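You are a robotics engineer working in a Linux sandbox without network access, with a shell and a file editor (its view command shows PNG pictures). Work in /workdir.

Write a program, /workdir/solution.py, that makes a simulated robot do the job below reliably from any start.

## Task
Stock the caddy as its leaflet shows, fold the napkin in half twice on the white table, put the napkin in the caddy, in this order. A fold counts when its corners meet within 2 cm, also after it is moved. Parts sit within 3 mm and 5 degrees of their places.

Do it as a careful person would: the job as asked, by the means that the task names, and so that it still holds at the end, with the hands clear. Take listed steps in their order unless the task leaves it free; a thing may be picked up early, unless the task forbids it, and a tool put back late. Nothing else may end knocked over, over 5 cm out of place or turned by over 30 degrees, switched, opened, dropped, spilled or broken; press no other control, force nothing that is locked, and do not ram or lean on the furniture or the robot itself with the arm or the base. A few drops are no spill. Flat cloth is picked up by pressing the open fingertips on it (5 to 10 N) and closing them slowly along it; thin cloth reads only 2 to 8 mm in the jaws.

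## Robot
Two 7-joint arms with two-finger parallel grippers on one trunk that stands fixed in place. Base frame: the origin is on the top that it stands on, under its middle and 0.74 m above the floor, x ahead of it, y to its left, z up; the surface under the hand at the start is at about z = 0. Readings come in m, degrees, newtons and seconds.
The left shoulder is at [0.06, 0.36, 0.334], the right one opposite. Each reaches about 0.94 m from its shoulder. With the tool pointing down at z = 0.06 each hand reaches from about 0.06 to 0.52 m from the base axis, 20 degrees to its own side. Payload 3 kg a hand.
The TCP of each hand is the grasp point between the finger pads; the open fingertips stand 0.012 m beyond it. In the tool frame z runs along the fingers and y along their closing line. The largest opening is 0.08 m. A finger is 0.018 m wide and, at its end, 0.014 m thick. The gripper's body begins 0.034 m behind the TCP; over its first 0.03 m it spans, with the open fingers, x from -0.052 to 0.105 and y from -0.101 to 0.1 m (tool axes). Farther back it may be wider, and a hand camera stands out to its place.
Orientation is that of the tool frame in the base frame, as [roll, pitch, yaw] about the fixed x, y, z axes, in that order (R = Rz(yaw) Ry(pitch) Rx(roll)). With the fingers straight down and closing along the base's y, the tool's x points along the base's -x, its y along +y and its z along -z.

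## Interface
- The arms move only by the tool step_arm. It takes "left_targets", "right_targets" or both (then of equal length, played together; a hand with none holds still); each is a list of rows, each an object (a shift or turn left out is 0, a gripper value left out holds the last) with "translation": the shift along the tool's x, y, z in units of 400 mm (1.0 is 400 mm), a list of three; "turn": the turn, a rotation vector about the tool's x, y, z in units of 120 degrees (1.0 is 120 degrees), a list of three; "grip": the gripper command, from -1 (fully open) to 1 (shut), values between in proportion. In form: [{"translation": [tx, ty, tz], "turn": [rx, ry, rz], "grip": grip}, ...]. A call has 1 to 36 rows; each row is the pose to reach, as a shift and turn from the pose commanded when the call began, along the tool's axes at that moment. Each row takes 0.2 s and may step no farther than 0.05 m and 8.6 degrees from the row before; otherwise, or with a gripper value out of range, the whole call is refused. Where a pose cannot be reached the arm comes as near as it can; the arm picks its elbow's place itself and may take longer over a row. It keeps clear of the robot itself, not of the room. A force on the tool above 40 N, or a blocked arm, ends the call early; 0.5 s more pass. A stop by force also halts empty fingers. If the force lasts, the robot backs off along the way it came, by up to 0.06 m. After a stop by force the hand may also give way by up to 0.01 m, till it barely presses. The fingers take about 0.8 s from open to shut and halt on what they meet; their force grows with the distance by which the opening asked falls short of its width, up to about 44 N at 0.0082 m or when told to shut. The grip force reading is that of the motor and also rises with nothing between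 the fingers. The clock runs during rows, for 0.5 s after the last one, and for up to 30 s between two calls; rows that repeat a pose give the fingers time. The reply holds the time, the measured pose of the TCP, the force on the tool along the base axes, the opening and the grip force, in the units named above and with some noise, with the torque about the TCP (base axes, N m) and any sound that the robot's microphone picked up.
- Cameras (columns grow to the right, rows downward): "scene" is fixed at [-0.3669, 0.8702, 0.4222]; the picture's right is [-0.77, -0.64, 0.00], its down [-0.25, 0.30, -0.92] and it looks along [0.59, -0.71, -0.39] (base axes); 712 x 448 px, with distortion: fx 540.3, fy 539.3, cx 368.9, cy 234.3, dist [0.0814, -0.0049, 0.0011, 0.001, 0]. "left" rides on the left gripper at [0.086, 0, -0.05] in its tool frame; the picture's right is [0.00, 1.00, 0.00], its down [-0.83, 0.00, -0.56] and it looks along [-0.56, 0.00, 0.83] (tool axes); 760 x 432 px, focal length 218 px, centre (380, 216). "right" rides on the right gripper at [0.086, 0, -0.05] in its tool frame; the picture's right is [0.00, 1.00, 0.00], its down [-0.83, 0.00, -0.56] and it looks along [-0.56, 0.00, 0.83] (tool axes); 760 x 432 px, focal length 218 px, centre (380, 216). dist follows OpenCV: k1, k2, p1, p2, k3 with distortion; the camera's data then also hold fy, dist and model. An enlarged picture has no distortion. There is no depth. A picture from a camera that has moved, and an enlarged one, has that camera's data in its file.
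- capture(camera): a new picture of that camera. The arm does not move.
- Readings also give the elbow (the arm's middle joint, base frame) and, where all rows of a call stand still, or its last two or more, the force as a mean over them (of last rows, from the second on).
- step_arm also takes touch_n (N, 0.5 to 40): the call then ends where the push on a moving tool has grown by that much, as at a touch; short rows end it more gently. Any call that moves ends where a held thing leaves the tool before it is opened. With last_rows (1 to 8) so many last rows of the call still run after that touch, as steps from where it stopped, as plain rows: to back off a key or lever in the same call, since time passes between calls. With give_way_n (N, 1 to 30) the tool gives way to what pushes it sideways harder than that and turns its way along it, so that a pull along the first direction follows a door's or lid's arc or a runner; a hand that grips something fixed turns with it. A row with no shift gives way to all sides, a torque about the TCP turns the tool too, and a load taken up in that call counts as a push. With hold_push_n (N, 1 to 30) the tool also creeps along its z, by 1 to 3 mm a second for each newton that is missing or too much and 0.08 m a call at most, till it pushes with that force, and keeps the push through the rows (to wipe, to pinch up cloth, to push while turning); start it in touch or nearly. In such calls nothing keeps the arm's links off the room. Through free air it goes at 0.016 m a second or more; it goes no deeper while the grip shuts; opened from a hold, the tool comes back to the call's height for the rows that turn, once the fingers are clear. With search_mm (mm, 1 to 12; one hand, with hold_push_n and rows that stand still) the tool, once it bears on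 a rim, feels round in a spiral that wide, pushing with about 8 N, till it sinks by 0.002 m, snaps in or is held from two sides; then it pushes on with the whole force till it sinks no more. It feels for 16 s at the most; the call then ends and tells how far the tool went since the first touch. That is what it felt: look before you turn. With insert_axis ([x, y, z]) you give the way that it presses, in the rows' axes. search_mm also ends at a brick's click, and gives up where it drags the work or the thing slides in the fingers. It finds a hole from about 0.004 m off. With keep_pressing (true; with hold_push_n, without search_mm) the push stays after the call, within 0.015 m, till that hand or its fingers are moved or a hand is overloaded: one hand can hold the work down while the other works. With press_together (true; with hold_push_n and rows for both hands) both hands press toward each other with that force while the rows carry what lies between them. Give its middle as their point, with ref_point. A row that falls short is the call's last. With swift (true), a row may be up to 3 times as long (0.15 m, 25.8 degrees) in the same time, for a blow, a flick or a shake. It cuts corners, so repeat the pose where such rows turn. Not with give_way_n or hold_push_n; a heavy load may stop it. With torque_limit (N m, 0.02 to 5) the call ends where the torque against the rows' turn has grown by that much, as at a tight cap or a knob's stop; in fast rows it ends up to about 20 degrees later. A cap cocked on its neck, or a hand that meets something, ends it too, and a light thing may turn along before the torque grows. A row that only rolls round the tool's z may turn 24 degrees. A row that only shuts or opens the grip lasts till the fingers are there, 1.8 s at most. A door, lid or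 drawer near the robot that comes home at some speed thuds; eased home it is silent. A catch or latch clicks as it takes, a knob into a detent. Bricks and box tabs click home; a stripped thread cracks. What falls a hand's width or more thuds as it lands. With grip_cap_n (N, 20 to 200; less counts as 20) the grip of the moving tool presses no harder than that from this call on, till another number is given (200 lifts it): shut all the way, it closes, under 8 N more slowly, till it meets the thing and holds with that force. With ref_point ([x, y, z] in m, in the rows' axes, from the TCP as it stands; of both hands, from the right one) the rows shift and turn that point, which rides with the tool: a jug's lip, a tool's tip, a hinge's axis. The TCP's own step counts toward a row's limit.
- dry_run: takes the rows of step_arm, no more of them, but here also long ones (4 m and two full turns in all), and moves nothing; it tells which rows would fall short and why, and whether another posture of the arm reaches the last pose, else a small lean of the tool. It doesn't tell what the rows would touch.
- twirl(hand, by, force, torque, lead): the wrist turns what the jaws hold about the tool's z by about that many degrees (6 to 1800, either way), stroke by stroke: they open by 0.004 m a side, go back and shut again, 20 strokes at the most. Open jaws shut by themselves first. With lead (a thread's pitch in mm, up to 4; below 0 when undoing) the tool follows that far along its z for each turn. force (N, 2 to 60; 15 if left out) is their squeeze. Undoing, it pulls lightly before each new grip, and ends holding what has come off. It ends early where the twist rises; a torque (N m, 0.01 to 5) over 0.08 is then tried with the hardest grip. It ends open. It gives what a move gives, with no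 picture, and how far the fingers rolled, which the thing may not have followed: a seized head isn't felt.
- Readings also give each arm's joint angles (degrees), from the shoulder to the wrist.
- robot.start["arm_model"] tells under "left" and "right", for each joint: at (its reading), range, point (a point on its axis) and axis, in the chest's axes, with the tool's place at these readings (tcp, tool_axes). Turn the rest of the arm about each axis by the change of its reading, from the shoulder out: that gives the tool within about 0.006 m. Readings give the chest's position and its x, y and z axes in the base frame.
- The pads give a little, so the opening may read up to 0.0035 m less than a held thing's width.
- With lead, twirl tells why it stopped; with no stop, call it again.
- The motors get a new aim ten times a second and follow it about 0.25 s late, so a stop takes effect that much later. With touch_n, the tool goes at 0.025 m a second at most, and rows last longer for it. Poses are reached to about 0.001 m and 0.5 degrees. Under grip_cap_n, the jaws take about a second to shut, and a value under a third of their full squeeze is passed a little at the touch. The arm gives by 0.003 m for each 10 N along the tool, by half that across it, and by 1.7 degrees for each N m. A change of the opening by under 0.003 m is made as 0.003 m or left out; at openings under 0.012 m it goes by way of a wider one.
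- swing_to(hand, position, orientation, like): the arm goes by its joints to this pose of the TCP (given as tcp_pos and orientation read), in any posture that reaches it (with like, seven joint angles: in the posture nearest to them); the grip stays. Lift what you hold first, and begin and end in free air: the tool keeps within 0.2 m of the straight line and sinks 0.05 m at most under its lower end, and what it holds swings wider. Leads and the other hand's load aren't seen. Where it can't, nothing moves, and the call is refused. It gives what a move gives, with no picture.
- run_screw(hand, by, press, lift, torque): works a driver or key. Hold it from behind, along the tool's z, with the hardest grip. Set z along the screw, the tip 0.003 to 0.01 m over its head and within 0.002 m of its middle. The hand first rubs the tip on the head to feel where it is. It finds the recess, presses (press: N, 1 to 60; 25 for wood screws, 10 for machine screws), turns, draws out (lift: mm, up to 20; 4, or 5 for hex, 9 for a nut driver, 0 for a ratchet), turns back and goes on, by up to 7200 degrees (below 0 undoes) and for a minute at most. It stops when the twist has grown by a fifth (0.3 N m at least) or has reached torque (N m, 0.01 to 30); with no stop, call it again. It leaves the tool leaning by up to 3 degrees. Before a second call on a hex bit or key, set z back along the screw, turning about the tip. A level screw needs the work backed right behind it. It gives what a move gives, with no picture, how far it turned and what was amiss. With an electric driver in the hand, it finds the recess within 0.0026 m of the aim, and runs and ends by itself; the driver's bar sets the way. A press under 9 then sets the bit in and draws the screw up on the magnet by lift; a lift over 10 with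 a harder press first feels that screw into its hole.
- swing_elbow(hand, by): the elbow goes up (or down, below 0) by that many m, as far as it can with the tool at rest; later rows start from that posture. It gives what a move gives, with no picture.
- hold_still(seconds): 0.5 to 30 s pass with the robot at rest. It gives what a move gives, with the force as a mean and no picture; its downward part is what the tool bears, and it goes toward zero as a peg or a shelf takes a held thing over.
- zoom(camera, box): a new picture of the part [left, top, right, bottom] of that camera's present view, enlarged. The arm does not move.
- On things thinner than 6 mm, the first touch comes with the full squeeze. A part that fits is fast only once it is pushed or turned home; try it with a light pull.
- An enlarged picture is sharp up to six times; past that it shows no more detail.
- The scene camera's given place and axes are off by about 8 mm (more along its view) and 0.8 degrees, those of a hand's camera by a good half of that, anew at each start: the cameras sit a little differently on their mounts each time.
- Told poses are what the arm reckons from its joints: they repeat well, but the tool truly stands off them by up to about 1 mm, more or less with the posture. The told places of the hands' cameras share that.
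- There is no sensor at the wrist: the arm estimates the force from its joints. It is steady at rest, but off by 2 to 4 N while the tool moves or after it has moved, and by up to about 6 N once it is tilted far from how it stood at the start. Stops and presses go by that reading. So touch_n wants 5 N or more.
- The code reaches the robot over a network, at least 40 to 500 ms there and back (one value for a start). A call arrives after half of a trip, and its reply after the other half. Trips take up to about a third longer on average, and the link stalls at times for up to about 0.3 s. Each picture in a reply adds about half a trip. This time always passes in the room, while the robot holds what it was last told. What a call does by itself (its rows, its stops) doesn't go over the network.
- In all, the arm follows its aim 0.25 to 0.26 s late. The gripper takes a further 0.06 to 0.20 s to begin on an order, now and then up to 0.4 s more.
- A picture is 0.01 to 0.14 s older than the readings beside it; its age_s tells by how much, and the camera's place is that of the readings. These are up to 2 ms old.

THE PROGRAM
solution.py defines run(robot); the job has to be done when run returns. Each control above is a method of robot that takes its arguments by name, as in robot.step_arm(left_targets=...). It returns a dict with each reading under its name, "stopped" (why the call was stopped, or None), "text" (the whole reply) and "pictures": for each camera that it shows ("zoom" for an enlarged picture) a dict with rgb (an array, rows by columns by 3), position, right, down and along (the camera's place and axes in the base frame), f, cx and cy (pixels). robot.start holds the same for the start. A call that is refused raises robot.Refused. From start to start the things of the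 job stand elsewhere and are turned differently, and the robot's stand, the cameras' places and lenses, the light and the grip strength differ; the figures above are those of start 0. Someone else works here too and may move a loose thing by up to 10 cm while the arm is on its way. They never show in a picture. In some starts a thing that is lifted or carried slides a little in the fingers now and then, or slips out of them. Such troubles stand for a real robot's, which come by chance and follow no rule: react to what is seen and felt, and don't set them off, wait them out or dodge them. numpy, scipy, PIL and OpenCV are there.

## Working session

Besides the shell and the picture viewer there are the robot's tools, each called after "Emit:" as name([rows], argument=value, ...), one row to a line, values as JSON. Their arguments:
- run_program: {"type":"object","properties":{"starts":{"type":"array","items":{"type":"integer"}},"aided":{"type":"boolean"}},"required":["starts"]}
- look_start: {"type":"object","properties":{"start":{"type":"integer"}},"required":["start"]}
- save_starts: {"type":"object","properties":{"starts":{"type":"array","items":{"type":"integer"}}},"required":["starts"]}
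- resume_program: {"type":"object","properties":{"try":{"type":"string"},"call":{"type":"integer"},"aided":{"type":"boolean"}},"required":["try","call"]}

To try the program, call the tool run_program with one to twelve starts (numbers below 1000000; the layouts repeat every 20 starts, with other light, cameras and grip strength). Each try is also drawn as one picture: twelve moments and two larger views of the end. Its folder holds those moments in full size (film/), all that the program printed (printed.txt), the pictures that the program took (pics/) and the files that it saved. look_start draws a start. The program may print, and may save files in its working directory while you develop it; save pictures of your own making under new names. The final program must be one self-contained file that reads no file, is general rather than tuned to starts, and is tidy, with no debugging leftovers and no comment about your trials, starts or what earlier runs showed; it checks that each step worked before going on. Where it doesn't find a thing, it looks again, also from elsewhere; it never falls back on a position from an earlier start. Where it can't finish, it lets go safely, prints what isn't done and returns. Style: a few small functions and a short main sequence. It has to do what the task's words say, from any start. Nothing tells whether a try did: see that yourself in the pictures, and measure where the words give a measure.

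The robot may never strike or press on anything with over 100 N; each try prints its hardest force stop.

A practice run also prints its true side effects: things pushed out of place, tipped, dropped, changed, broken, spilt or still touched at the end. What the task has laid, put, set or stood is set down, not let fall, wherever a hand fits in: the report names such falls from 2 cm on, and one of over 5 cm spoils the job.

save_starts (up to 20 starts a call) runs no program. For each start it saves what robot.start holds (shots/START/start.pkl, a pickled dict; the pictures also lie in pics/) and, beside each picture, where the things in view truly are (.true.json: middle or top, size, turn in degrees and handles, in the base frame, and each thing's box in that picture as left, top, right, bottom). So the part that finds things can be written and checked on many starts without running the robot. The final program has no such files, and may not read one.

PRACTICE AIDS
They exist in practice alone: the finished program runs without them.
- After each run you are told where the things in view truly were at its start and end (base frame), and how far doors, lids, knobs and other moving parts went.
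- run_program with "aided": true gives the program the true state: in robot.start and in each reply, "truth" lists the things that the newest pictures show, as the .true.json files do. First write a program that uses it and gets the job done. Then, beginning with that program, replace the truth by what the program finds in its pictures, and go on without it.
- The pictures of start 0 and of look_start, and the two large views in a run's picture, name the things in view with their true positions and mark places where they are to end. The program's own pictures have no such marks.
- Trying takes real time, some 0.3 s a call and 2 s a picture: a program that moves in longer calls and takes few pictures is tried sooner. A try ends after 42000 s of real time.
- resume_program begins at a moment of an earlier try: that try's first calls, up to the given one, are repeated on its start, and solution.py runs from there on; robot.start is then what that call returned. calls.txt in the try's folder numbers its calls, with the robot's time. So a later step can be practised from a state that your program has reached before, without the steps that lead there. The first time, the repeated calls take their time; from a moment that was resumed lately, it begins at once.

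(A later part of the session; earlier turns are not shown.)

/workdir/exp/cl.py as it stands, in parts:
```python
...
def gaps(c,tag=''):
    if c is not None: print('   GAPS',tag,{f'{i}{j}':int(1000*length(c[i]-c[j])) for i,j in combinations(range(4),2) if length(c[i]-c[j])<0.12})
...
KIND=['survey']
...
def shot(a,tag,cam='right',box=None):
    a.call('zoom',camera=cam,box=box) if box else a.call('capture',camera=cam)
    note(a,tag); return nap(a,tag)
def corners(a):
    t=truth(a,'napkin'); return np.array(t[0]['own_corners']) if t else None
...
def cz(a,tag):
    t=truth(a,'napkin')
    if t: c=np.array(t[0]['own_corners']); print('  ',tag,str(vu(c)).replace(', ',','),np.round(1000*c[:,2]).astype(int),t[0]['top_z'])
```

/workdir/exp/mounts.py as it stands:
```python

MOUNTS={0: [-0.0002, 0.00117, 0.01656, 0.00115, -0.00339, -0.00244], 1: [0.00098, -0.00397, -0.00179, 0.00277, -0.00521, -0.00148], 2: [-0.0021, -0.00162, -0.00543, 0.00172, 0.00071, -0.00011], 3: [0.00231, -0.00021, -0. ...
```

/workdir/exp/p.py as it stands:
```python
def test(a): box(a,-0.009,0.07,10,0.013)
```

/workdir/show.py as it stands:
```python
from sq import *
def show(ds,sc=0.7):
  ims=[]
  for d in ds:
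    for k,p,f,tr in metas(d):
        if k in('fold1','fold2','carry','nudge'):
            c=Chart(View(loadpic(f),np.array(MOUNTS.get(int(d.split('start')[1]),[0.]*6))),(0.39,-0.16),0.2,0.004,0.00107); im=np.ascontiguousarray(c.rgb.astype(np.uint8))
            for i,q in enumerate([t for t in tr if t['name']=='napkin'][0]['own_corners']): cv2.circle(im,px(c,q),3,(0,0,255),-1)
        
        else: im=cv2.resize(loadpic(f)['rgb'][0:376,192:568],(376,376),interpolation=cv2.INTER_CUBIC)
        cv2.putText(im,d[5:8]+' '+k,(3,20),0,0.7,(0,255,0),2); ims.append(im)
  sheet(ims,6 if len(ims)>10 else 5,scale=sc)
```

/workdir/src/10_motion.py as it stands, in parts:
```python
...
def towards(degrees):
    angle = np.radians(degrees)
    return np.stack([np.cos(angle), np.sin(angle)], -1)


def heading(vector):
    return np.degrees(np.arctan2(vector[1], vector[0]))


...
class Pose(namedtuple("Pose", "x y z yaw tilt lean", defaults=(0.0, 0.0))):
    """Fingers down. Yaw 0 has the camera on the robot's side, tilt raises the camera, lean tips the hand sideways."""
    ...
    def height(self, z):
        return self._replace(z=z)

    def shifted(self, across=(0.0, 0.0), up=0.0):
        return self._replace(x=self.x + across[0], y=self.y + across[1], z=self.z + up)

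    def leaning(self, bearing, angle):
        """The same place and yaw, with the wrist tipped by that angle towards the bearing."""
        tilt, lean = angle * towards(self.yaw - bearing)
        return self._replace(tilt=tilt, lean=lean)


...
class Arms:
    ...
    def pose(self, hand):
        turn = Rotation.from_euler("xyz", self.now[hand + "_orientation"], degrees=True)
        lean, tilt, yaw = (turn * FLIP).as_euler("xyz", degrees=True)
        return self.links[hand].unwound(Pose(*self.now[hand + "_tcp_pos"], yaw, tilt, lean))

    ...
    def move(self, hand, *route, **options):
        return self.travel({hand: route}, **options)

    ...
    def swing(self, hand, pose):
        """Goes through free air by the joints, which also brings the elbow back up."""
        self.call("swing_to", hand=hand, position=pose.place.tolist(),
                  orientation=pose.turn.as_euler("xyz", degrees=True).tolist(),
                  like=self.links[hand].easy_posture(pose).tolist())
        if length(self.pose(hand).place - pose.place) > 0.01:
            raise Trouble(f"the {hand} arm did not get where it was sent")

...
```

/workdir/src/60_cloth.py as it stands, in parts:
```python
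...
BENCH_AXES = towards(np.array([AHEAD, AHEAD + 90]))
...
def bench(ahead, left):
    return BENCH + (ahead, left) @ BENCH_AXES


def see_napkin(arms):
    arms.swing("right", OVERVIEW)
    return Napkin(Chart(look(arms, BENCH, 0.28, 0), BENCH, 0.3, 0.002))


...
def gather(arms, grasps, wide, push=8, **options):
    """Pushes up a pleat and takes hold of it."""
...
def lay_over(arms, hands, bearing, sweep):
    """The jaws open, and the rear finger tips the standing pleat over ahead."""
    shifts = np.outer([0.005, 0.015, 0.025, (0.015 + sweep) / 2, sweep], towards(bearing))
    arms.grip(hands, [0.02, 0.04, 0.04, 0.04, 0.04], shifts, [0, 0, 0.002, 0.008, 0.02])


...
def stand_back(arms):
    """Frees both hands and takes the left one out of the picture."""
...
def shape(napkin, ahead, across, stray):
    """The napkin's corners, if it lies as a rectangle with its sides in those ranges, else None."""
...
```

```bash
cd /workdir && cat src/10_motion.py && cat build.sh && cat exp/v.py && cat exp/v_fold2.py && cat exp/e23.py && cat exp/cl.py
```

```text
"""Stocks the table caddy as its leaflet shows, folds the napkin in half twice and lays it in the caddy."""
from collections import namedtuple
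from contextlib import suppress
from itertools import product

import cv2
import numpy as np
from scipy import ndimage
from scipy.optimize import least_squares
from scipy.spatial.distance import cdist
from scipy.spatial.transform import Rotation

SIDE = {"left": 1, "right": -1}
UP = np.array([0.0, 0.0, 1.0])
WIDEST = 0.08
FLIP = Rotation.from_euler("y", 180, degrees=True)


class Trouble(Exception):
    """A step did not work."""


def at(spot, z):
    return np.array([spot[0], spot[1], z], float)


def towards(degrees):
    angle = np.radians(degrees)
    return np.stack([np.cos(angle), np.sin(angle)], -1)


def heading(vector):
    return np.degrees(np.arctan2(vector[1], vector[0]))


def length(vector):
    return np.linalg.norm(vector, axis=-1)


def wrapped(degrees, middle=0.0, period=360.0):
    return (degrees - middle + period / 2) % period - period / 2 + middle


# ---------------------------------------------------------------- arms

class Pose(namedtuple("Pose", "x y z yaw tilt lean", defaults=(0.0, 0.0))):
    """Fingers down. Yaw 0 has the camera on the robot's side, tilt raises the camera, lean tips the hand sideways."""

    @property
    def place(self):
        return np.array(self[:3])

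    @property
    def spot(self):
        return np.array(self[:2])

    @property
    def turn(self):
        return Rotation.from_euler("xyz", [self.lean, self.tilt, self.yaw], degrees=True) * FLIP

    def height(self, z):
        return self._replace(z=z)

    def shifted(self, across=(0.0, 0.0), up=0.0):
        return self._replace(x=self.x + across[0], y=self.y + across[1], z=self.z + up)

    def leaning(self, bearing, angle):
        """The same place and yaw, with the wrist tipped by that angle towards the bearing."""
        tilt, lean = angle * towards(self.yaw - bearing)
        return self._replace(tilt=tilt, lean=lean)


class Linkage:
    """One arm's kinematics, to tell beforehand what posture a move leads to."""

    def __init__(self, hand, start):
        self.side = SIDE[hand]
        self.model = {key: np.array(value) for key, value in start["arm_model"][hand].items()}
        self.chest = np.array(start["chest position"]), np.array(start["chest axes"]).T
        self.shoulder = (self.chest[0] + self.chest[1] @ self.model["point"][0])[:2]

    def forward(self, joints):
        model, (shift, turn), axes, points = self.model, self.chest, [], []
        spins = Rotation.from_rotvec(model["axis"] * (joints - model["at"])[:, None], degrees=True).as_matrix()
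        for axis, point, spin in zip(model["axis"], model["point"], spins):
            axes.append(turn @ axis)
            points.append(turn @ point + shift)
            shift, turn = shift + turn @ (point - spin @ point), turn @ spin
        return turn @ model["tcp"] + shift, turn @ model["tool_axes"].T, np.array(axes), np.array(points)

    def solve(self, joints, pose, rounds=3):
        joints, place, turn = np.array(joints, float), pose.place, pose.turn.as_matrix()
        for _ in range(rounds):
            tcp, tool, axes, points = self.forward(joints)
            miss = np.r_[place - tcp, Rotation.from_matrix(turn @ tool.T).as_rotvec()]
            slope = np.vstack([np.cross(axes, tcp - points).T, axes.T])
            step = np.degrees(slope.T @ np.linalg.solve(slope @ slope.T + 1e-5 * np.eye(6), miss))
            joints += step / max(1.0, np.abs(step).max() / 20)
        return joints

    def middle_yaw(self, spot):
        return heading(spot - self.shoulder) + self.side * self.model["range"][6].mean()

    def unwound(self, pose):
        """The same pose with its yaw counted the way round that the wrist can turn."""
        return pose._replace(yaw=wrapped(pose.yaw, self.middle_yaw(pose.spot)))

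    def easy_posture(self, pose):
        """Joint angles for a pose with the elbow straight up."""
        pose, bearing = self.unwound(pose), heading(pose.spot - self.shoulder)
        joints = np.array([-self.side * bearing, 10, 0, 120, 0, 50, self.side * (pose.yaw - bearing)])
        for _ in range(4):
            joints[0], joints[2] = joints[0] + joints[2] / 2, joints[2] / 2
            joints = self.solve(joints, pose, 5)
        return joints

    def follows(self, joints, poses, spare=0.5):
        """Whether the arm gets through the poses with its joints off their ends and its elbow tucked in."""
        low, high = self.model["range"].T
        for pose in poses:
            joints = self.solve(joints, pose)
            tcp, _, _, points = self.forward(joints)
            if (length(tcp - pose.place) > 0.003 or min(*(joints - low), *(high - joints)) < spare
                    or self.side * (points[3][1] - self.shoulder[1]) > 0.17):
                return False
        return True


def between(routes, speed=0.2, ease=1):
    """Cuts routes of equally many poses, one for each hand, into rows. Changes of pace take ease rows."""
    routes = np.array(routes, float).swapaxes(0, 1)
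    rows = [routes[0]] * (ease - 1)
    for first, last in zip(routes, routes[1:]):
        step = last - first
        count = int(max(length(step[:, :3]).max() / (0.2 * speed), length(step[:, 3:]).max() / 7.5)) + 1
        rows += [first + step * (row + 1) / count for row in range(count)]
    rows += [routes[-1]] * (ease - 1)
    rows = [np.mean(rows[row:row + ease], 0) for row in range(len(rows) - ease + 1)]
    return [[Pose(*pose) for pose in track] for track in np.swapaxes(rows, 0, 1)]


class Arms:
    """The robot's controls in base coordinates, with its newest readings."""

    def __init__(self, robot):
        self.robot = robot
        self.now = dict(robot.start)
        self.links = {hand: Linkage(hand, robot.start) for hand in SIDE}
        self.mount = np.zeros(6)
        self.failed_spots = []

    def call(self, name, **arguments):
        try:
            reply = getattr(self.robot, name)(**arguments)
        except self.robot.Refused as refusal:
            raise Trouble(f"{name} was refused: {refusal}") from None
        self.now.update(reply)
        return reply

    def pose(self, hand):
        turn = Rotation.from_euler("xyz", self.now[hand + "_orientation"], degrees=True)
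        lean, tilt, yaw = (turn * FLIP).as_euler("xyz", degrees=True)
        return self.links[hand].unwound(Pose(*self.now[hand + "_tcp_pos"], yaw, tilt, lean))

    def gap(self, hand):
        return self.now[hand + "_finger_gap"]

    def rows(self, hand, poses, gaps):
        here = self.pose(hand)
        back = here.turn.inv()
        rows = [{"translation": (back.apply(pose.place - here.place) / 0.4).tolist(),
                 "turn": ((back * pose.turn).as_rotvec(degrees=True) / 120).tolist()} for pose in poses]
        for row, gap in zip(rows, gaps):
            row["grip"] = float(np.clip(1 - 2 * gap / WIDEST, -1, 1))
        return rows

    def prepare(self, hand, track):
        """Makes sure that the arm can follow the track, if need be by raising an elbow that has drifted aside."""
        if not self.links[hand].follows(self.now[hand + "_joint angles"], track):
            self.call("swing_elbow", hand=hand, by=0.1)
            print('   elbow',hand,np.round(self.now[hand + "_joint angles"]).astype(int).tolist()) #DEBUG
            if not self.links[hand].follows(self.now[hand + "_joint angles"], track):
                raise Trouble(f"the {hand} arm cannot make a move safely")

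    def travel(self, routes, speed=0.2, ease=1, gap=None, **options):
        """Takes the hands together through their poses on straight lines."""
        if not routes:
            return None
        lines = [[self.pose(hand), *map(self.links[hand].unwound, route)] for hand, route in routes.items()]
        tracks = dict(zip(routes, between(lines, speed, ease)))
        for hand, track in tracks.items():
            self.prepare(hand, track)
        for first in range(0, len(track), 36):
            reply = self.call("step_arm", **options, **{
                hand + "_targets": self.rows(hand, track[first:first + 36], [] if gap is None else [gap])
                for hand, track in tracks.items()})
            if "out of reach" in reply["text"] or reply["stopped"] and "touch_n" not in options:
                raise Trouble(f"a move ended early: {reply['stopped'] or 'out of reach'}")
            if reply["stopped"]:
                break
        return reply

    def move(self, hand, *route, **options):
        return self.travel({hand: route}, **options)

    def settle(self, hand, *route, **options):
        """A move that takes out what the arm falls short by at its end."""
        if len(route) > 1 or length(self.pose(hand).place - route[0].place) > 0.002:
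            self.move(hand, *route, **options)
        for _ in range(2):
            if length(self.pose(hand).spot - route[-1].spot) > 0.0004:
                self.move(hand, route[-1])

    def swing(self, hand, pose):
        """Goes through free air by the joints, which also brings the elbow back up."""
        self.call("swing_to", hand=hand, position=pose.place.tolist(),
                  orientation=pose.turn.as_euler("xyz", degrees=True).tolist(),
                  like=self.links[hand].easy_posture(pose).tolist())
        if length(self.pose(hand).place - pose.place) > 0.01:
            raise Trouble(f"the {hand} arm did not get where it was sent")

    def grip(self, hands, gaps, shifts=0.0, rises=0.0, **options):
        """Works the jaws, a row for each gap, with a small move of the hand to go with each."""
        moves = list(zip(np.broadcast_to(shifts, (len(gaps), 2)), np.broadcast_to(rises, len(gaps))))
        return self.call("step_arm", **options, **{
            hand + "_targets": self.rows(hand, [self.pose(hand).shifted(*move) for move in moves], gaps)
            for hand in hands})
#!/bin/bash
cat src/[0-8]*.py exp/dev.py "$@" > solution.py && python3 -m py_compile solution.py && date
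def log(a,n):
    keep=a.now
    for _,kw,now in LOG[n:]:
        if 'left_targets' in kw: a.now=now; cz(a,'%.1f/%.0f F%.0f z%.1f %s'%(1000*now['left_finger_gap'],now['left_grasp_force'],now['left_ft_force'][2],1000*now['left_tcp_pos'][2],'!' if now['stopped'] else ''))
    a.now=keep
def edge(a,v,lean,push,depth=0.046):
    w=depth+0.012; p=Pose(*bench(0.076-depth+w/2,v),0.045,-50).leaning(AHEAD,lean)
    a.swing('left',p.height(0.1)); a.move('left',p,gap=w); n=len(LOG)
    gather(a,{'left':p},w,push,pinning=-BENCH_AXES[0]); shot(a,'edge','left')
    a.move('left',a.pose('left').shifted(up=0.07),speed=0.12); log(a,n); shot(a,'up','left')
def box(a,v,w,push,end,tilt=33):
    p=Pose(*bench(0.05,v),0.045,40,tilt)
    a.swing('left',p.height(0.1)); a.move('left',p,gap=w); n=len(LOG); skim(a,{'left':p})
    for _ in range(3):
        s=stroke(a,['left'],(w,end),push); w=a.gap('left')
        if w<end+0.004: break
    shot(a,'box','left')
    a.move('left',a.pose('left').shifted(up=0.07),speed=0.12); log(a,n); shot(a,'up','left')
def main(a):
    global CAP
    CAP=1000; a.swing('right',ASIDE['right']); test(a)

import os
def main(a):
    global CAP,DRY
    CAP=1000; DRY=True; a.mount=np.array(MOUNTS[1]); print(time.strftime('%H:%M:%S'))
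    KIND[0]='fold1'; n=see_napkin(a); q=shape(n,(0.14,0.182),(0.29,0.36),0.03); cz(a,'start')
    off=0.003
    fold_second(a,q+off*BENCH_AXES[1])
    KIND[0]='fold2'; n=see_napkin(a); gaps(corners(a),'2'); cz(a,'end'); shape(n,(0.13,0.2),(0.13,0.2),0.03)
def main(a):
    global CAP,GIVE_UP,DRY
    s=which(a); DRY=s in CLOTH_ONLY; CAP=400 if DRY else 600
    if DRY: a.mount=np.array(MOUNTS[s]); caddy=Caddy(0.357,-0.52,0)
    a.swing('left',ASIDE['left'])
    if not DRY: caddy=stock_caddy(a); a.move('right',a.pose('right').height(0.22),gap=WIDEST); print('MOUNT',a.mount.round(5).tolist(),caddy)
    GIVE_UP=CAP-130
    for _ in range(3):
      try:
        KIND[0]='spread'; square_up(a,spread(a))
        q=lying(a,(0.26,0.345),(0.31,0.35),0.025); print('   skew %.1f'%np.degrees((q[2]-q[1])@(q[1:3].sum(0)-q[::3].sum(0))/0.33/0.59))
        fold_first(a,q); KIND[0]='fold1'
        fold_second(a,lying(a,(0.14,0.182),(0.29,0.36),0.03)); KIND[0]='fold2'
        stow(a,lying(a,(0.13,0.2),(0.13,0.2),0.03),caddy); KIND[0]='carry'
        if DRY: return see_napkin(a)
        a.move('right',Pose(0.42,-0.5,0.25,0,30)); look(a,caddy.spot(),0.2,0.01)
        return gaps(corners(a),'3')
      except Trouble: pass
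_see=see_napkin
def see_napkin(a):
    n=_see(a); print("   A%.2f"%(n.area/CLOTH**2))
    if KIND[0]!='spread': cz(a,KIND[0]); gaps(corners(a))
    return n
CLOTH_ONLY=(1,2,3,5,6,9)

def P(*v): return np.array(v,float)
def vu(p): return np.round(1000*(np.array(p)[...,:2]-BENCH)@BENCH_AXES.T).astype(int).tolist()
def nap(a,tag=''):
    t=truth(a,'napkin')
    if t:
        c=np.array(t[0]['own_corners'])
        print('   T',tag,vu(c),'z',np.round(c[:,2]*1000).astype(int),'open',t[0]['lies_open'],'top',t[0]['top_z'])
        return c
def gaps(c,tag=''):
    if c is not None: print('   GAPS',tag,{f'{i}{j}':int(1000*length(c[i]-c[j])) for i,j in combinations(range(4),2) if length(c[i]-c[j])<0.12})
_look=look
KIND=['survey']
def look(a,*x):
    v=_look(a,*x); note(a,KIND[0])
    if KIND[0]!='survey': nap(a,KIND[0])
    return v
def shot(a,tag,cam='right',box=None):
    a.call('zoom',camera=cam,box=box) if box else a.call('capture',camera=cam)
    note(a,tag); return nap(a,tag)
def corners(a):
    t=truth(a,'napkin'); return np.array(t[0]['own_corners']) if t else None
def draglay(a,h,d,drop,run,z1=0.02):
    p=a.pose(h)
    return [p.height(drop+0.03).shifted(-0.02*d),p.height(drop+0.03).shifted((run-drop-0.05)*d),p.height(drop-0.02).shifted((run-drop+0.02)*d),p.height(0.035).shifted((run-0.025)*d),p.height(z1).shifted(run*d)]
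def begin(a):
    s=which(a); a.mount=np.array(MOUNTS[s]); a.swing('left',ASIDE['left']); return s

def cz(a,tag):
    t=truth(a,'napkin')
    if t: c=np.array(t[0]['own_corners']); print('  ',tag,str(vu(c)).replace(', ',','),np.round(1000*c[:,2]).astype(int),t[0]['top_z'])
```

```bash
cd /workdir && cat src/20_sight.py src/30_parts.py src/50_clothsight.py && cat exp/dev.py
```

```text
# ---------------------------------------------------------------- sight

EYE = np.array([0.086, 0.0, -0.05])
EYE_AXES = np.array([[0.0, 1.0, 0.0], [-0.827, 0.0, -0.562], [-0.562, 0.0, 0.827]])
FOCAL, FRAME = 218, np.array([760, 432])


class View:
    """A hand camera's picture. The mount is the camera's shift and turn from its told pose, in its own axes."""

    def __init__(self, picture, mount):
        self.rgb = np.asarray(picture["rgb"], np.float32)
        self.white = np.median(self.rgb[self.rgb[..., 2] >= np.percentile(self.rgb[..., 2], 85)], 0)
        self.told = np.array(picture["position"]), np.array([picture[key] for key in ("right", "down", "along")])
        self.focal, self.centre = picture["f"], np.array([picture["cx"], picture["cy"]])
        self.remount(mount)

    def remount(self, mount):
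        place, axes = self.told
        self.place = place + mount[:3] @ axes
        self.axes = Rotation.from_rotvec(mount[3:]).as_matrix() @ axes

    def pixels(self, points):
        seen = (points - self.place) @ self.axes.T
        return seen[..., :2] / np.maximum(seen[..., 2:], 1e-3) * self.focal + self.centre

    def spots(self, pixels, z):
        """Where the rays through these pixels meet a level plane."""
        rays = (pixels - self.centre) / self.focal @ self.axes[:2] + self.axes[2]
        return self.place[:2] + rays[..., :2] * ((z - self.place[2]) / rays[..., 2])[..., None]


class Chart:
    """A level plane of a view redrawn from straight above, rows along x and columns along y."""

    def __init__(self, view, middle, reach, z, step=0.001):
        self.origin, self.step = np.asarray(middle) - reach, step
        count = int(2 * reach / step) + 1
        self.grid = self.origin + step * np.dstack(np.indices((count, count)))
        pixels = view.pixels(np.dstack([self.grid, np.full((count, count), z)]))
        self.rgb = cv2.remap(view.rgb, pixels.astype(np.float32), None, cv2.INTER_LINEAR)
        self.logs = np.log((cv2.GaussianBlur(self.rgb, (0, 0), 1) + 6) / (view.white + 6))

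    @property
    def shades(self):
        """Red over green, green over blue and brightness, as logarithms that are zero for white."""
        return np.dstack([-np.diff(self.logs), self.logs[..., 1]])

    def outline(self, mask):
        contours, _ = cv2.findContours(mask.astype(np.uint8), cv2.RETR_EXTERNAL, cv2.CHAIN_APPROX_NONE)
        return self.origin + self.step * max(contours, key=cv2.contourArea)[:, 0, ::-1]

    def read(self, layer, spots):
        cells = np.clip(np.round((spots - self.origin) / self.step).astype(int), 0, len(layer) - 1)
        return layer[cells[..., 0], cells[..., 1]]


def disc(radius):
    return cv2.getStructuringElement(cv2.MORPH_ELLIPSE, (2 * radius + 1,) * 2)


def opened(mask, radius):
    return cv2.morphologyEx(mask.astype(np.uint8), cv2.MORPH_OPEN, disc(radius))


def closed(mask, radius):
    return cv2.morphologyEx(mask.astype(np.uint8), cv2.MORPH_CLOSE, disc(radius))


def look(arms, middle, reach, z):
    """The right hand's picture of a level disc, enlarged as far as that allows."""
    pose = arms.pose("right")
    rim = np.array([at(middle + reach * way, z) for way in towards(np.arange(0, 360, 15))])
    seen = (pose.turn.inv().apply(rim - pose.place) - EYE) @ EYE_AXES.T
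    pixels = np.clip(seen[:, :2] / np.maximum(seen[:, 2:], 0.01) * FOCAL + FRAME / 2, 0, FRAME).round()
    reply = arms.call("zoom", camera="right", box=[int(edge) for edge in (*pixels.min(0), *pixels.max(0))])
    return View(reply["pictures"]["zoom"], arms.mount)


# ---------------------------------------------------------------- the caddy and its parts

CADDY_SIZE, CADDY_TOP = np.array([0.304, 0.24]), 0.022
TRAY_SIZE, TRAY_MIDDLE, TRAY_FLOOR = np.array([0.228, 0.228]), np.array([-0.029, 0.0]), 0.006
HOLES = np.array([(0.12, 0.0864), (0.12, 0.0288), (0.12, -0.0288), (0.12, -0.0864)])

# A mark is what a thing is known by: level circles at a height above its foot, and the shade at their centre.
Mark = namedtuple("Mark", "height radii shade")
HOLE_MARKS = [Mark(0.016, (radius, radius + 0.0016), None) for radius in (0.0182, 0.0182, 0.0202, 0.0232)]
WHITE, GREY, BLACK = (0, 0, -0.4), (0.22, 0.5, -1.6), (0.15, 0.15, -2.2)
RED, AMBER, YELLOW = (1.08, 0.7, -1.8), (0.61, 1.45, -1.8), (0.29, 1.6, -0.9)

# In the leaflet's order. The seat is the height of the foot once the part is in its place.
Part = namedtuple("Part", "name radius height grip_height grip_width hole seat mark")
PARTS = [
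    Part("salt shaker", 0.0175, 0.068, 0.046, 0.035, 0, TRAY_FLOOR, Mark(0.068, (0.0115, 0.0132), WHITE)),
    Part("pepper shaker", 0.0175, 0.068, 0.046, 0.035, 1, TRAY_FLOOR, Mark(0.068, (0.0115, 0.0132), GREY)),
    Part("sauce bottle", 0.0195, 0.115, 0.106, 0.017, 2, TRAY_FLOOR, Mark(0.115, (0.007, 0.0085), RED)),
    Part("honey pot", 0.0225, 0.05, 0.048, 0.045, 3, TRAY_FLOOR, Mark(0.05, (0.0185, 0.0227), AMBER)),
    Part("honey pot lid", 0.0225, 0.029, 0.028, 0.016, 3, 0.05, Mark(0.01, (0.0227,), YELLOW)),
    Part("salt cap", 0.017, 0.015, 0.016, 0.034, 0, 0.064, Mark(0.0135, (0.017,), WHITE)),
    Part("pepper cap", 0.017, 0.015, 0.016, 0.034, 1, 0.064, Mark(0.0135, (0.017,), WHITE)),
    Part("sauce cap", 0.012, 0.018, 0.016, 0.024, 2, 0.106, Mark(0.018, (0.0115,), BLACK)),
]


class Caddy(namedtuple("Caddy", "x y angle")):
    """Its own first axis points from the tray to the row of holes."""

    @property
    def axes(self):
        return towards(np.array([self.angle, self.angle + 90]))

    @property
    def corners(self):
        return self.spot(np.array([(1, 1), (1, -1), (-1, -1), (-1, 1)]) * CADDY_SIZE / 2)

    def spot(self, own=(0.0, 0.0)):
        return self[:2] + np.asarray(own) @ self.axes

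    def beyond(self, spots, size=CADDY_SIZE, middle=(0.0, 0.0)):
        return (np.abs((spots - self.spot(middle)) @ self.axes.T) - size / 2).max(-1)

    def seat(self, part):
        return at(self.spot(HOLES[part.hole]), part.seat)

    def uppermost(self, hole, placed):
        """The mark and the foot of whatever shows on top at a hole."""
        stack = [(part.mark, self.seat(part)) for part in placed if part.hole == hole]
        return stack[-1] if stack else (HOLE_MARKS[hole], at(self.spot(HOLES[hole]), TRAY_FLOOR))


# ---------------------------------------------------------------- seeing the napkin

CLOTH, CHECKS = 0.33, 0.029
Edge = namedtuple("Edge", "spot inward merit")


class Napkin:
    """The checked cloth as it lies in a chart. Its outline runs anticlockwise."""

    def __init__(self, chart):
        red, yellow, _ = np.moveaxis(chart.shades, 2, 0)
        self.chart, dye = chart, red - 0.6 * np.maximum(yellow, 0)
        patches, count = ndimage.label(closed(opened(dye > 0.09, 1), 10))
        checks = ndimage.sum_labels(dye > 0.5, patches, np.arange(count + 1))
        if checks[1:].max(initial=0) < 1000:
            raise Trouble("the napkin is not in sight")
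        self.mask = ndimage.binary_fill_holes(patches == 1 + checks[1:].argmax())
        self.outline = chart.outline(self.mask)
        self.spots, self.shade = chart.grid[self.mask], chart.logs[self.mask][:, 1]
        self.area, self.middle = len(self.spots) * chart.step ** 2, self.spots.mean(0)
        self.heaped = self.area < 0.53 * CLOTH ** 2

    def nearest(self, spots):
        return self.outline[length(self.outline - spots[..., None, :]).argmin(-1)]

    def weave(self, spot, bearing):
        """How clearly the checks near a spot run along and across the bearing, as they do along a hem."""
        near = length(self.spots - spot) < 0.045
        spots, shade = self.spots[near][::3], self.shade[near][::3]
        bearings = bearing + np.arange(-9, 10, 3)
        waves = [np.exp(2j * np.pi / CHECKS * spots @ towards(bearings + side).T) for side in (0, 90)]
        return np.abs((shade - shade.mean()) @ waves).min(0).max() / (len(shade) * shade.std())

    def tips(self):
        """The outline's sharp points. The merit is high at the cloth's own corners."""
        around = towards(np.arange(0, 360, 5)) * np.array([0.02, 0.028, 0.036])[:, None, None]
        covered = self.chart.read(self.mask, self.outline[:, None, None] + around)
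        angles = 360 * covered.mean((1, 2))
        tips = []
        for index in np.argsort(angles)[:np.sum(angles < 150)]:
            spot, inward = self.outline[index], heading(around[covered[index]].sum(0))
            if all(length(spot - tip.spot) > 0.03 for tip in tips):
                tips.append(Edge(spot, inward, self.weave(spot, inward + 45) - abs(angles[index] - 88) / 150))
        return tips

    def edges(self):
        """Spots all along the outline. The merit is high at hems and low at folds."""
        chords = np.roll(self.outline, -30, 0) - np.roll(self.outline, 30, 0)
        return [Edge(spot, heading(chord) + 90, self.weave(spot, heading(chord)))
                for spot, chord in zip(self.outline[::8], chords[::8])]

    def sides(self):
        """Both ends of each straight stretch of the outline, the longest first."""
        ends = cv2.approxPolyDP(np.float32(self.outline), 0.025, True)[:, 0].astype(float)
        return sorted(zip(ends, np.roll(ends, -1, 0)), key=lambda side: -length(side[1] - side[0]))

    def bears(self, grasp):
        """Whether both fingertips would stand on cloth."""
        pads = np.array(list(product((-0.007, 0.007), (-0.029, -0.02, 0.02, 0.029))))
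        return self.chart.read(self.mask, grasp.spot + pads @ towards(grasp.yaw + np.array([0, 90]))).all()

    def frame(self, bearing):
        """The corners where four lines along its edges meet, anticlockwise from the near right one."""
        middle, size, angle = cv2.minAreaRect(np.float32(self.outline))
        shares = (self.outline - middle) @ towards(np.array([angle, angle + 90])).T / size
        sectors = angle + heading(shares.T)
        lines = []
        for outward in wrapped(angle, bearing, 90) + np.array([180, 270, 0, 90]):
            edge = np.float32(1000 * self.outline[np.abs(wrapped(sectors - outward)) < 40])
            way, through = cv2.fitLine(edge, cv2.DIST_HUBER, 0, 0, 0).reshape(2, 2) / 1000
            lines.append(np.cross(at(through, 1), at(way, 0)))
        corners = np.cross(lines, np.roll(lines, -1, 0))
        return corners[:, :2] / corners[:, 2:]

import time, pickle
from itertools import combinations
np.set_printoptions(precision=4, suppress=True, linewidth=200)
LOG=[]
_call=Arms.call
STD=('time_s','left_','right_','chest','left j','right j')
def _dbg(self,name,**kw):
    if self.now['time_s']>CAP: raise RuntimeError('cap')
    r=_call(self,name,**kw)
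    LOG.append((name,kw,{k:v for k,v in self.now.items() if k not in('pictures','arm_model')}))
    if name in('step_arm','hold_still','swing_to','swing_elbow') and VERB:
        hs=[h for h in SIDE if h+'_targets' in kw or kw.get('hand')==h] or SIDE
        extra=' | '.join(l for l in r['text'].split('\n') if not l.startswith(STD))
        opt={k:v for k,v in kw.items() if 'targets' not in k and k not in('position','orientation','like','hand','insert_axis')}
        print(f"#{len(LOG)} t={r['time_s']}",*[f"{h[0]} {self.pose(h).place} {np.round(self.pose(h)[3:]).astype(int)} F{r[h+'_ft_force']} g{self.gap(h)}/{r[h+'_grasp_force']}" for h in hs],opt or '',extra[:170])
    return r
Arms.call=_dbg
VERB=False
Trouble.__init__=lambda s,m:(print('TROUBLE',m),Exception.__init__(s,m))[1]
CAP=200
def dump():
    pickle.dump(LOG,open('log.pkl','wb'))
def truth(arms,name):
    return [t for t in arms.now.get('truth',[]) if t['name']==name]
def run(robot):
    t=time.time()
    try: main(Arms(robot))
    except Exception as e:
        import traceback; print('EXC',repr(e),[(f.name,f.lineno) for f in traceback.extract_tb(e.__traceback__)])
    finally:
        dump(); print('real',time.time()-t, time.strftime('%H:%M:%S')); print('.\n'*3+' '*2500)
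KEYS= [(0.5487, -0.1106, 0.3148), (0.5551, -0.0698, 0.2702), (0.5526, -0.0891, 0.3403), (0.5119, -0.0772, 0.2455), (0.6273, -0.0347, 0.3399), (0.5533, -0.0859, 0.2898), (0.4854, -0.0008, 0.3099), (0.5508, -0.1007, 0.2924), (0.5492, -0.1087, 0.2578), (0.5919, -0.1164, 0.2392), (0.5491, -0.1075, 0.2732), (0.5564, -0.0925, 0.2858), (0.4851, -0.0014, 0.3195), (0.5563, -0.06, 0.2754), (0.567, -0.0413, 0.3465), (0.4853, -0.0061, 0.2427), (0.523, -0.022, 0.3162), (0.5816, -0.1031, 0.344), (0.5497, -0.1054, 0.3307), (0.55, -0.1029, 0.328)]
def which(a):
    d=np.linalg.norm(np.array(KEYS)-a.pose('left').place,axis=1)
    return int(d.argmin()) if d.min()<0.002 else None
META=[]
def note(a,kind,part=None):
    META.append((len(LOG),kind,part,a.now.get('truth'))); pickle.dump(META,open('meta.pkl','wb'))

def P(*v): return np.array(v,float)
def nap(a):
    t=truth(a,'napkin')
    if t:
        c=np.array(t[0]['own_corners'])
        print('   napkin',t[0]['own_corners'],t[0]['lies_open'],t[0]['top_z'])
        return c
```

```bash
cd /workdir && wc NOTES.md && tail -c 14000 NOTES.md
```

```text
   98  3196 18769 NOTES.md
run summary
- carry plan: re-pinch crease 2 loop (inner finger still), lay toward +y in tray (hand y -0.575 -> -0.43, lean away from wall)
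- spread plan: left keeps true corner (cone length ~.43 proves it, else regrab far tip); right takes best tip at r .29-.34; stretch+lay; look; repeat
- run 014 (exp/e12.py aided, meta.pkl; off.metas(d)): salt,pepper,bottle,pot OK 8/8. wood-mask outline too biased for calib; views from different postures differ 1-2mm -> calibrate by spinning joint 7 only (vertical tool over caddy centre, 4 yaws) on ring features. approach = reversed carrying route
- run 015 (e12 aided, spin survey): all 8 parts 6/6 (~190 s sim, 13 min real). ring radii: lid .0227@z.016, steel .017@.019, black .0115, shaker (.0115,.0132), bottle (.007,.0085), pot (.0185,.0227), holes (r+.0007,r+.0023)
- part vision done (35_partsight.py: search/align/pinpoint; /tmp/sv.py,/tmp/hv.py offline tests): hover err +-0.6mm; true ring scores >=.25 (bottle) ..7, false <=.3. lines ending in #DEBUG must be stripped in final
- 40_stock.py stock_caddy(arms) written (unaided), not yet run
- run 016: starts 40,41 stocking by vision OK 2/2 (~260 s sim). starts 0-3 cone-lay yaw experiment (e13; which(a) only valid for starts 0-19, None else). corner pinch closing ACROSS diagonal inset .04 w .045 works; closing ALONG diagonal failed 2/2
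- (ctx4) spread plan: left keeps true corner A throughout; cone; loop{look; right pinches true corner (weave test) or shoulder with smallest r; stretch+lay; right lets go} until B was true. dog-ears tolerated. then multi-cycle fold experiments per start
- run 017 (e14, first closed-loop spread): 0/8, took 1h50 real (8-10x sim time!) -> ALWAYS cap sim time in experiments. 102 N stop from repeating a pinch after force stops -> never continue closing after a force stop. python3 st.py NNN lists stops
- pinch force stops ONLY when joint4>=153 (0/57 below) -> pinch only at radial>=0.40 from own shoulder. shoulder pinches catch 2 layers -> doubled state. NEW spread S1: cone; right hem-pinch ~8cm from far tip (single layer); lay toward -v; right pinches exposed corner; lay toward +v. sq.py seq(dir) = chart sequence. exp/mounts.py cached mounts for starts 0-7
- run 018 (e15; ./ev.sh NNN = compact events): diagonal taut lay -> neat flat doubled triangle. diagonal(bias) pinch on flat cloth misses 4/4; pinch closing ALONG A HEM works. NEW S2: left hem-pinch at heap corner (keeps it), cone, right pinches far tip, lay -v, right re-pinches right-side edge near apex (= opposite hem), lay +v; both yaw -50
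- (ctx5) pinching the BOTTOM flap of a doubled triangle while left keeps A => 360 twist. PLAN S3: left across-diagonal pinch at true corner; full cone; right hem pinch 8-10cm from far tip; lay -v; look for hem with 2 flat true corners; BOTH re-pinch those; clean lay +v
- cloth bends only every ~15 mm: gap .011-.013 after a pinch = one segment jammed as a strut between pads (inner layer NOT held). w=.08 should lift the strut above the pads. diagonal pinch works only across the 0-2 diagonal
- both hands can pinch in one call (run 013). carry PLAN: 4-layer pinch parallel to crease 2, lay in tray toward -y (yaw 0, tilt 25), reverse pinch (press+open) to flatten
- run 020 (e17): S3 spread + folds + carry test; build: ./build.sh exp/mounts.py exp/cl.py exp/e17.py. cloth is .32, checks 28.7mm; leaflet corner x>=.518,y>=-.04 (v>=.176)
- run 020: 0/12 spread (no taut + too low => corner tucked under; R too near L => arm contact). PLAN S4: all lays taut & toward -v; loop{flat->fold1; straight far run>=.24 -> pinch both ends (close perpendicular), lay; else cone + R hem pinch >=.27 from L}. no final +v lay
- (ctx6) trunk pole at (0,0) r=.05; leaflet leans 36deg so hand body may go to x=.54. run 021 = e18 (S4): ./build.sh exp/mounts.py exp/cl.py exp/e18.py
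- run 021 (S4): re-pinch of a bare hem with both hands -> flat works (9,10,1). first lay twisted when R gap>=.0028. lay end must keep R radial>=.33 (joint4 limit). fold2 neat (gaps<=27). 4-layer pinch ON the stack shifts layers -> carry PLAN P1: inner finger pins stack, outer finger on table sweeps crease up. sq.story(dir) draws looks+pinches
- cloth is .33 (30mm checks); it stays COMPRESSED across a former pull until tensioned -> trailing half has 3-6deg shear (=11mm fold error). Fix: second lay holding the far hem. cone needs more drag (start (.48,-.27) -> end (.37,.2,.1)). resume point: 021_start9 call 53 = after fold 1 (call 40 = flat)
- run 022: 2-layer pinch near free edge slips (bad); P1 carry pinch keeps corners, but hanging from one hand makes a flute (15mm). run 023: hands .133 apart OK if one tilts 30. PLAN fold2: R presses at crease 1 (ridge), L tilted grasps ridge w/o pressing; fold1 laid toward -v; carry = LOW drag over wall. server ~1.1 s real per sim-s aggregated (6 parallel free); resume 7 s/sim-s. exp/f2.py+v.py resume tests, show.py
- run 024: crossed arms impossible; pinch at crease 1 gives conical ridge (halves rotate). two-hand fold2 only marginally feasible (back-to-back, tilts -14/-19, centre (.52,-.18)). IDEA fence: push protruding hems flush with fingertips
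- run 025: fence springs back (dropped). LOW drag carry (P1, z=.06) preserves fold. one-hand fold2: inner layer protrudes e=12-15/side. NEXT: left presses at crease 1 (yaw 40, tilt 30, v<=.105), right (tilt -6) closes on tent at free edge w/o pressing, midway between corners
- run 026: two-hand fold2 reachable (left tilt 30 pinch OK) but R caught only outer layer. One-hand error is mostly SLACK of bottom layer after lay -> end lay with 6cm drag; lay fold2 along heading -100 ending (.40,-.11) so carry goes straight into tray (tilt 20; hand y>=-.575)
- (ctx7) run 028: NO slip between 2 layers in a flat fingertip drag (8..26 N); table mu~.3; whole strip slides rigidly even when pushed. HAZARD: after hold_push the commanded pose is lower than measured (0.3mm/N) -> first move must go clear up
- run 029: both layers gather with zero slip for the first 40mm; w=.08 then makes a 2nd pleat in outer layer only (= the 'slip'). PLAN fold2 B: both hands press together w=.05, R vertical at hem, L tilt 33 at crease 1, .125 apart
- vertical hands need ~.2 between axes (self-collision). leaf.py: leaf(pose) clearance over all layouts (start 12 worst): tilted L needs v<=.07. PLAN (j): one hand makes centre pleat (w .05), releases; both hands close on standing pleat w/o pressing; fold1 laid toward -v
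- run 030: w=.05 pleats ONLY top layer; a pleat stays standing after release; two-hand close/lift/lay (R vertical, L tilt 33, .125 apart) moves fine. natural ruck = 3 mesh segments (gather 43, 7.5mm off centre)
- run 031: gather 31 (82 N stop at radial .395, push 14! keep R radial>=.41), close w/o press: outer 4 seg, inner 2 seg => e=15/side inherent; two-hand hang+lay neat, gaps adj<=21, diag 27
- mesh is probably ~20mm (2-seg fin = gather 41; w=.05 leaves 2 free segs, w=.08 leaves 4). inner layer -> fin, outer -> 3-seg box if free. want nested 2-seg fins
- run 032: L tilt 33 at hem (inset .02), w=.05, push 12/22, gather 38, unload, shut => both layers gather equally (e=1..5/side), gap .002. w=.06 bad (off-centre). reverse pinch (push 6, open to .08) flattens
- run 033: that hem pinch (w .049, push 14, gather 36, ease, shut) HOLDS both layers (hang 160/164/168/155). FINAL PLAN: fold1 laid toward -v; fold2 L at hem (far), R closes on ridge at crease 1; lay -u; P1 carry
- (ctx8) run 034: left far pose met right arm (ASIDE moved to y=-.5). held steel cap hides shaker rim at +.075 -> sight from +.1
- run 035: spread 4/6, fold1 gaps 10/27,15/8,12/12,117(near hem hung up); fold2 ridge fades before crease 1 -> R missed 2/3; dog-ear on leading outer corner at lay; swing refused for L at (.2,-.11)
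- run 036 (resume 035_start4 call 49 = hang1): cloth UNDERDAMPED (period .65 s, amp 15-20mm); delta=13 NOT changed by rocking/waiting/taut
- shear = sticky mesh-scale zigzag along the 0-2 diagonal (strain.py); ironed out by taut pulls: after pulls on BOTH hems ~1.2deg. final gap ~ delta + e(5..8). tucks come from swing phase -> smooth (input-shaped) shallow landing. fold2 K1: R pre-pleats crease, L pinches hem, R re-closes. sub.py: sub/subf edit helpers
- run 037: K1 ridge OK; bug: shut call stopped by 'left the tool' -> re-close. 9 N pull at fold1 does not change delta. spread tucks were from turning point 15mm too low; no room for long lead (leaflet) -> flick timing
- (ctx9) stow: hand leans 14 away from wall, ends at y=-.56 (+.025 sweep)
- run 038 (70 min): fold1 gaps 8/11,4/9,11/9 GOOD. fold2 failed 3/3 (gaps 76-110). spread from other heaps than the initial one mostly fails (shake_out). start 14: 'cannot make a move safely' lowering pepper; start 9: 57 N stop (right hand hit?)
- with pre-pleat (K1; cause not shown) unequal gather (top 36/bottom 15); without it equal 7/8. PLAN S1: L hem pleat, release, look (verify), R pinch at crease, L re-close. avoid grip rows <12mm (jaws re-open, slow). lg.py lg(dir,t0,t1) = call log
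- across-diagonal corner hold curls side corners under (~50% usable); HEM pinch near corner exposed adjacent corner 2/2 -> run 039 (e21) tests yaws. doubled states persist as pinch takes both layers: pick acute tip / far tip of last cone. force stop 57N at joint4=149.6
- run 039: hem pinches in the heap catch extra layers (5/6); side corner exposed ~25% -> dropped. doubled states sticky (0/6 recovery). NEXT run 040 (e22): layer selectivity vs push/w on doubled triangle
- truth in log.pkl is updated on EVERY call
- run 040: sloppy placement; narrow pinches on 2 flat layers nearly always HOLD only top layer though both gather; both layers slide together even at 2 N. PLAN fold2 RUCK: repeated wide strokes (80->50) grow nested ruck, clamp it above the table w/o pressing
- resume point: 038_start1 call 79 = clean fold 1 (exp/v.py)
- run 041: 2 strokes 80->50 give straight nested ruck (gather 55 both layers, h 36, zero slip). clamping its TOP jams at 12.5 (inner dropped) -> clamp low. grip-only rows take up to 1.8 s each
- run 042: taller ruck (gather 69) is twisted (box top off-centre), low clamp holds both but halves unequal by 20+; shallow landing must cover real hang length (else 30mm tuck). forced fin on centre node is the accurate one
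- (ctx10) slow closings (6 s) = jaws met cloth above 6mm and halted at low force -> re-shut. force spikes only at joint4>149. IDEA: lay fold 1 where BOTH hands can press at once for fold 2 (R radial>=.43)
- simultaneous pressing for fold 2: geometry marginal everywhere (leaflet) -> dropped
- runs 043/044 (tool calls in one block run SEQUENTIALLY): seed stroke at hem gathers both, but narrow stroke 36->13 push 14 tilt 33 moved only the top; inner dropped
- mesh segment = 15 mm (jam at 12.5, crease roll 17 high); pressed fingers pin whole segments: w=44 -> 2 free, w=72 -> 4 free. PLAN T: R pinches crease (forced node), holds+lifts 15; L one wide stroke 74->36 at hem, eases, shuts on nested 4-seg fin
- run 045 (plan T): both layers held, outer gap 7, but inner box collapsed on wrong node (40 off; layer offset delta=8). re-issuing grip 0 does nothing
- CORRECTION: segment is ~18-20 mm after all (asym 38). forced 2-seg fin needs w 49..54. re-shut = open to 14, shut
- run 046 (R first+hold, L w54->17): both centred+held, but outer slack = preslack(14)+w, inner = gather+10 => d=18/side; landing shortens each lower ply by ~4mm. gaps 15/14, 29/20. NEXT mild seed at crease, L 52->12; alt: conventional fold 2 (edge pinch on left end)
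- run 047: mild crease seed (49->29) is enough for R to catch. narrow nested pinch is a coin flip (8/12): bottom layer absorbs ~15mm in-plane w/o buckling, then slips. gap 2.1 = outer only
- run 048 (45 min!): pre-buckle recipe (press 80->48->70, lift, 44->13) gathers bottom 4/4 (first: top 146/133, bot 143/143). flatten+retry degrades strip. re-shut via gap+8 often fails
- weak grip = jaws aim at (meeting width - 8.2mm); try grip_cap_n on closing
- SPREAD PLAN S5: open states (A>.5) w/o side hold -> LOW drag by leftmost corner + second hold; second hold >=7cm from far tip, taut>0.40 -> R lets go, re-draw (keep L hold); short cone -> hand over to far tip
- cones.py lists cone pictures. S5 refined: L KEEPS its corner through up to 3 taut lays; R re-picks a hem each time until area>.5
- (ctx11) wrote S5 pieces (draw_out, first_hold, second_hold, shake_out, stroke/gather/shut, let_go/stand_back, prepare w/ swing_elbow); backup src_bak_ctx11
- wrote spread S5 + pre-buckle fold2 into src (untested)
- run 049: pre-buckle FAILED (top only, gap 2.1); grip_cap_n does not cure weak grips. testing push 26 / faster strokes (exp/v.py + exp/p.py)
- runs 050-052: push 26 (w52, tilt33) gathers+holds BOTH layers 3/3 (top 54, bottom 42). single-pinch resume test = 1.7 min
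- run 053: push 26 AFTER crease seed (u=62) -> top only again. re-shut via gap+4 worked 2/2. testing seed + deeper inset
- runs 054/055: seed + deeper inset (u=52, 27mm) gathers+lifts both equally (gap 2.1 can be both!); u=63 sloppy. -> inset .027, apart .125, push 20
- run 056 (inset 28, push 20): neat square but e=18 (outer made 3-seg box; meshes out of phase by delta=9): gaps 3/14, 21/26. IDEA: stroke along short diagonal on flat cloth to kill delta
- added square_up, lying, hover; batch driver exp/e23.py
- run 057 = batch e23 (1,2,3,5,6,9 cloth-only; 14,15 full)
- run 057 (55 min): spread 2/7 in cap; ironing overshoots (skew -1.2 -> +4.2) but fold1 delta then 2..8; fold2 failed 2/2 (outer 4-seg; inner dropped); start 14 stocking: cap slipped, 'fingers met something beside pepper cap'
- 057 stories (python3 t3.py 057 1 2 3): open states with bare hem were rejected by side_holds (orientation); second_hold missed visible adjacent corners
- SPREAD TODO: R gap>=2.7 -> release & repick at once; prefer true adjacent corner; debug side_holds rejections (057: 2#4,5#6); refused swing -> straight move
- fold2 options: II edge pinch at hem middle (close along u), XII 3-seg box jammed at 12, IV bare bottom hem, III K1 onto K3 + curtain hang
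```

```bash
cd /workdir && cat runs/058*/printed.txt; ls runs/058*; ls runs/058*/pics | tail; cat rs.sh ev.sh
```

```text
   reshut [('left', 0.0072, 8.5)]
   reshut [('left', 0.0045, 8.1)]
   reshut [('left', 0.0027, 12.7)]
   pinch ('left', [37, -22], -50, 0, 0.0033, 4) 210
   T edge [[88, -169], [85, 119], [83, 131], [86, -153]] z [1 3 1 1] open 0.44 top 0.029
   57.9/0 F1 z18.4  [[75,-188],[76,141],[70,150],[74,-180]] [2 3 1 1] 0.017
   12.9/2 F14 z13.4  [[87,-173],[83,129],[78,140],[85,-154]] [1 3 1 1] 0.023
   7.2/8 F6 z14.9  [[88,-170],[82,124],[78,138],[86,-152]] [1 3 1 1] 0.028
   11.4/0 F1 z16.1  [[88,-170],[81,123],[78,137],[86,-150]] [1 3 1 1] 0.028
   4.5/8 F3 z16.9  [[88,-170],[82,120],[81,133],[86,-151]] [1 3 1 1] 0.031
   8.7/0 F2 z15.8  [[88,-170],[83,121],[81,133],[86,-150]] [1 3 1 1] 0.029
   2.7/13 F3 z16.3  [[89,-168],[85,119],[82,132],[86,-152]] [1 3 1 1] 0.03
   10.8/0 F2 z16.2  [[89,-168],[85,120],[82,132],[86,-152]] [1 3 1 1] 0.026
   3.3/4 F2 z16.8  [[88,-169],[85,119],[83,131],[86,-153]] [1 3 1 1] 0.029
   3.0/4 F-1 z81.3  [[103,-140],[113,63],[118,90],[98,-132]] [1 7 1 2] 0.093
   T up [[102, -141], [113, 63], [118, 90], [98, -132]] z [1 7 1 2] open 0.39 top 0.093
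real 324.43340849876404 13:33:27
.
.
.
                                                                                                                                                                                                                                                                                                                                                                                                                                                                                                                                                                                                                                                                                                                                                                                                                                                                                                                                                                                                                                                                                                                                                                                                                                                                                                                                                                                                                                                                                                                                                                                                                                                                                                                                                                                                                                                                                                                                                                                                                                                                                                                                                                                                                                                                                                                                                                                                                                                         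                                                                                                                                           
calls.txt
film
film.png
log.pkl
meta.pkl
pics
printed.txt
solution.py
104_zoom.json
104_zoom.png
120_left.json
120_left.png
122_left.json
122_left.png
#!/bin/bash
date; for d in runs/$1*; do echo $d; grep -E -v "^[. ]*$|^   T " $d/printed.txt | cut -c1-250; done; rm -f view/m.jpg; python3 -c "
from show import *
show(sorted(glob.glob('runs/$1*')),${2:-0.62})"
#!/bin/bash
for d in runs/$1*; do echo -n "== ${d#*start} "; grep -E -v "^[. ]*$|^   T |real|${NO:-XXXX}" $d/printed.txt | sed -E "s/ +/ /g; s/[{}']//g; s/ pinch //; s/left/L/; s/right/R/; s/, /,/g; s/True/T/g; s/False/F/g; s/\(run,[0-9]+\),//; s/TROUBLE the/!/; s/ fingers did not catch the cloth/ miss/; s/ hand cannot pinch the napkin where it lies/ reach/; s/; the commanded.*//" | cut -c1-200 | tr '\n' ';' | cut -c1-${X:-700}; echo; done
```

```bash
cd /workdir && cat > exp/w.py <<'EOF'
def conv(a,hand,u,v0,v1,depth=0.046,lean=2,push=14,top=0.11,sweep=0.06,z=0.027):
    s=np.sign(v1-v0); way=s*BENCH_AXES[1]; b=heading(way)
    w=depth+0.012; p=Pose(*bench(u,v0+s*(depth-w/2)),0.045,40).leaning(b+180,lean)
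    a.swing(hand,p.height(0.1)); a.move(hand,p,gap=w)
    gather(a,{hand:p},w,push,pinning=way); shot(a,'edge',hand); cz(a,'edge')
    p=a.pose(hand); run=abs(v1-v0)-2*depth
    arc=[p.shifted(run/2*(1-c)*way).height(z+top*s_) for c,s_ in towards(np.arange(30,181,30))]
    a.move(hand,*arc[:3],speed=0.12); shot(a,'top',hand); cz(a,'top')
    a.move(hand,*arc[3:],speed=0.12); shot(a,'down',hand); cz(a,'down')
    lay_over(a,[hand],b,sweep); cz(a,'swept')
    a.move(hand,a.pose(hand).height(0.13))
def main(a):
    global CAP
    CAP=1000; a.mount=np.array(MOUNTS[1]); test(a)
    stand_back(a); KIND[0]='fold2'; n=see_napkin(a); gaps(corners(a),'2'); cz(a,'end'); shape(n,(0.13,0.2),(0.13,0.2),0.03)
EOF
echo "def test(a): conv(a,'right',0.015,-0.186,0.146)" > exp/p.py; ./build.sh exp/mounts.py exp/cl.py exp/w.py exp/p.py
```

```text
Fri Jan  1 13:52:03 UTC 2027
```

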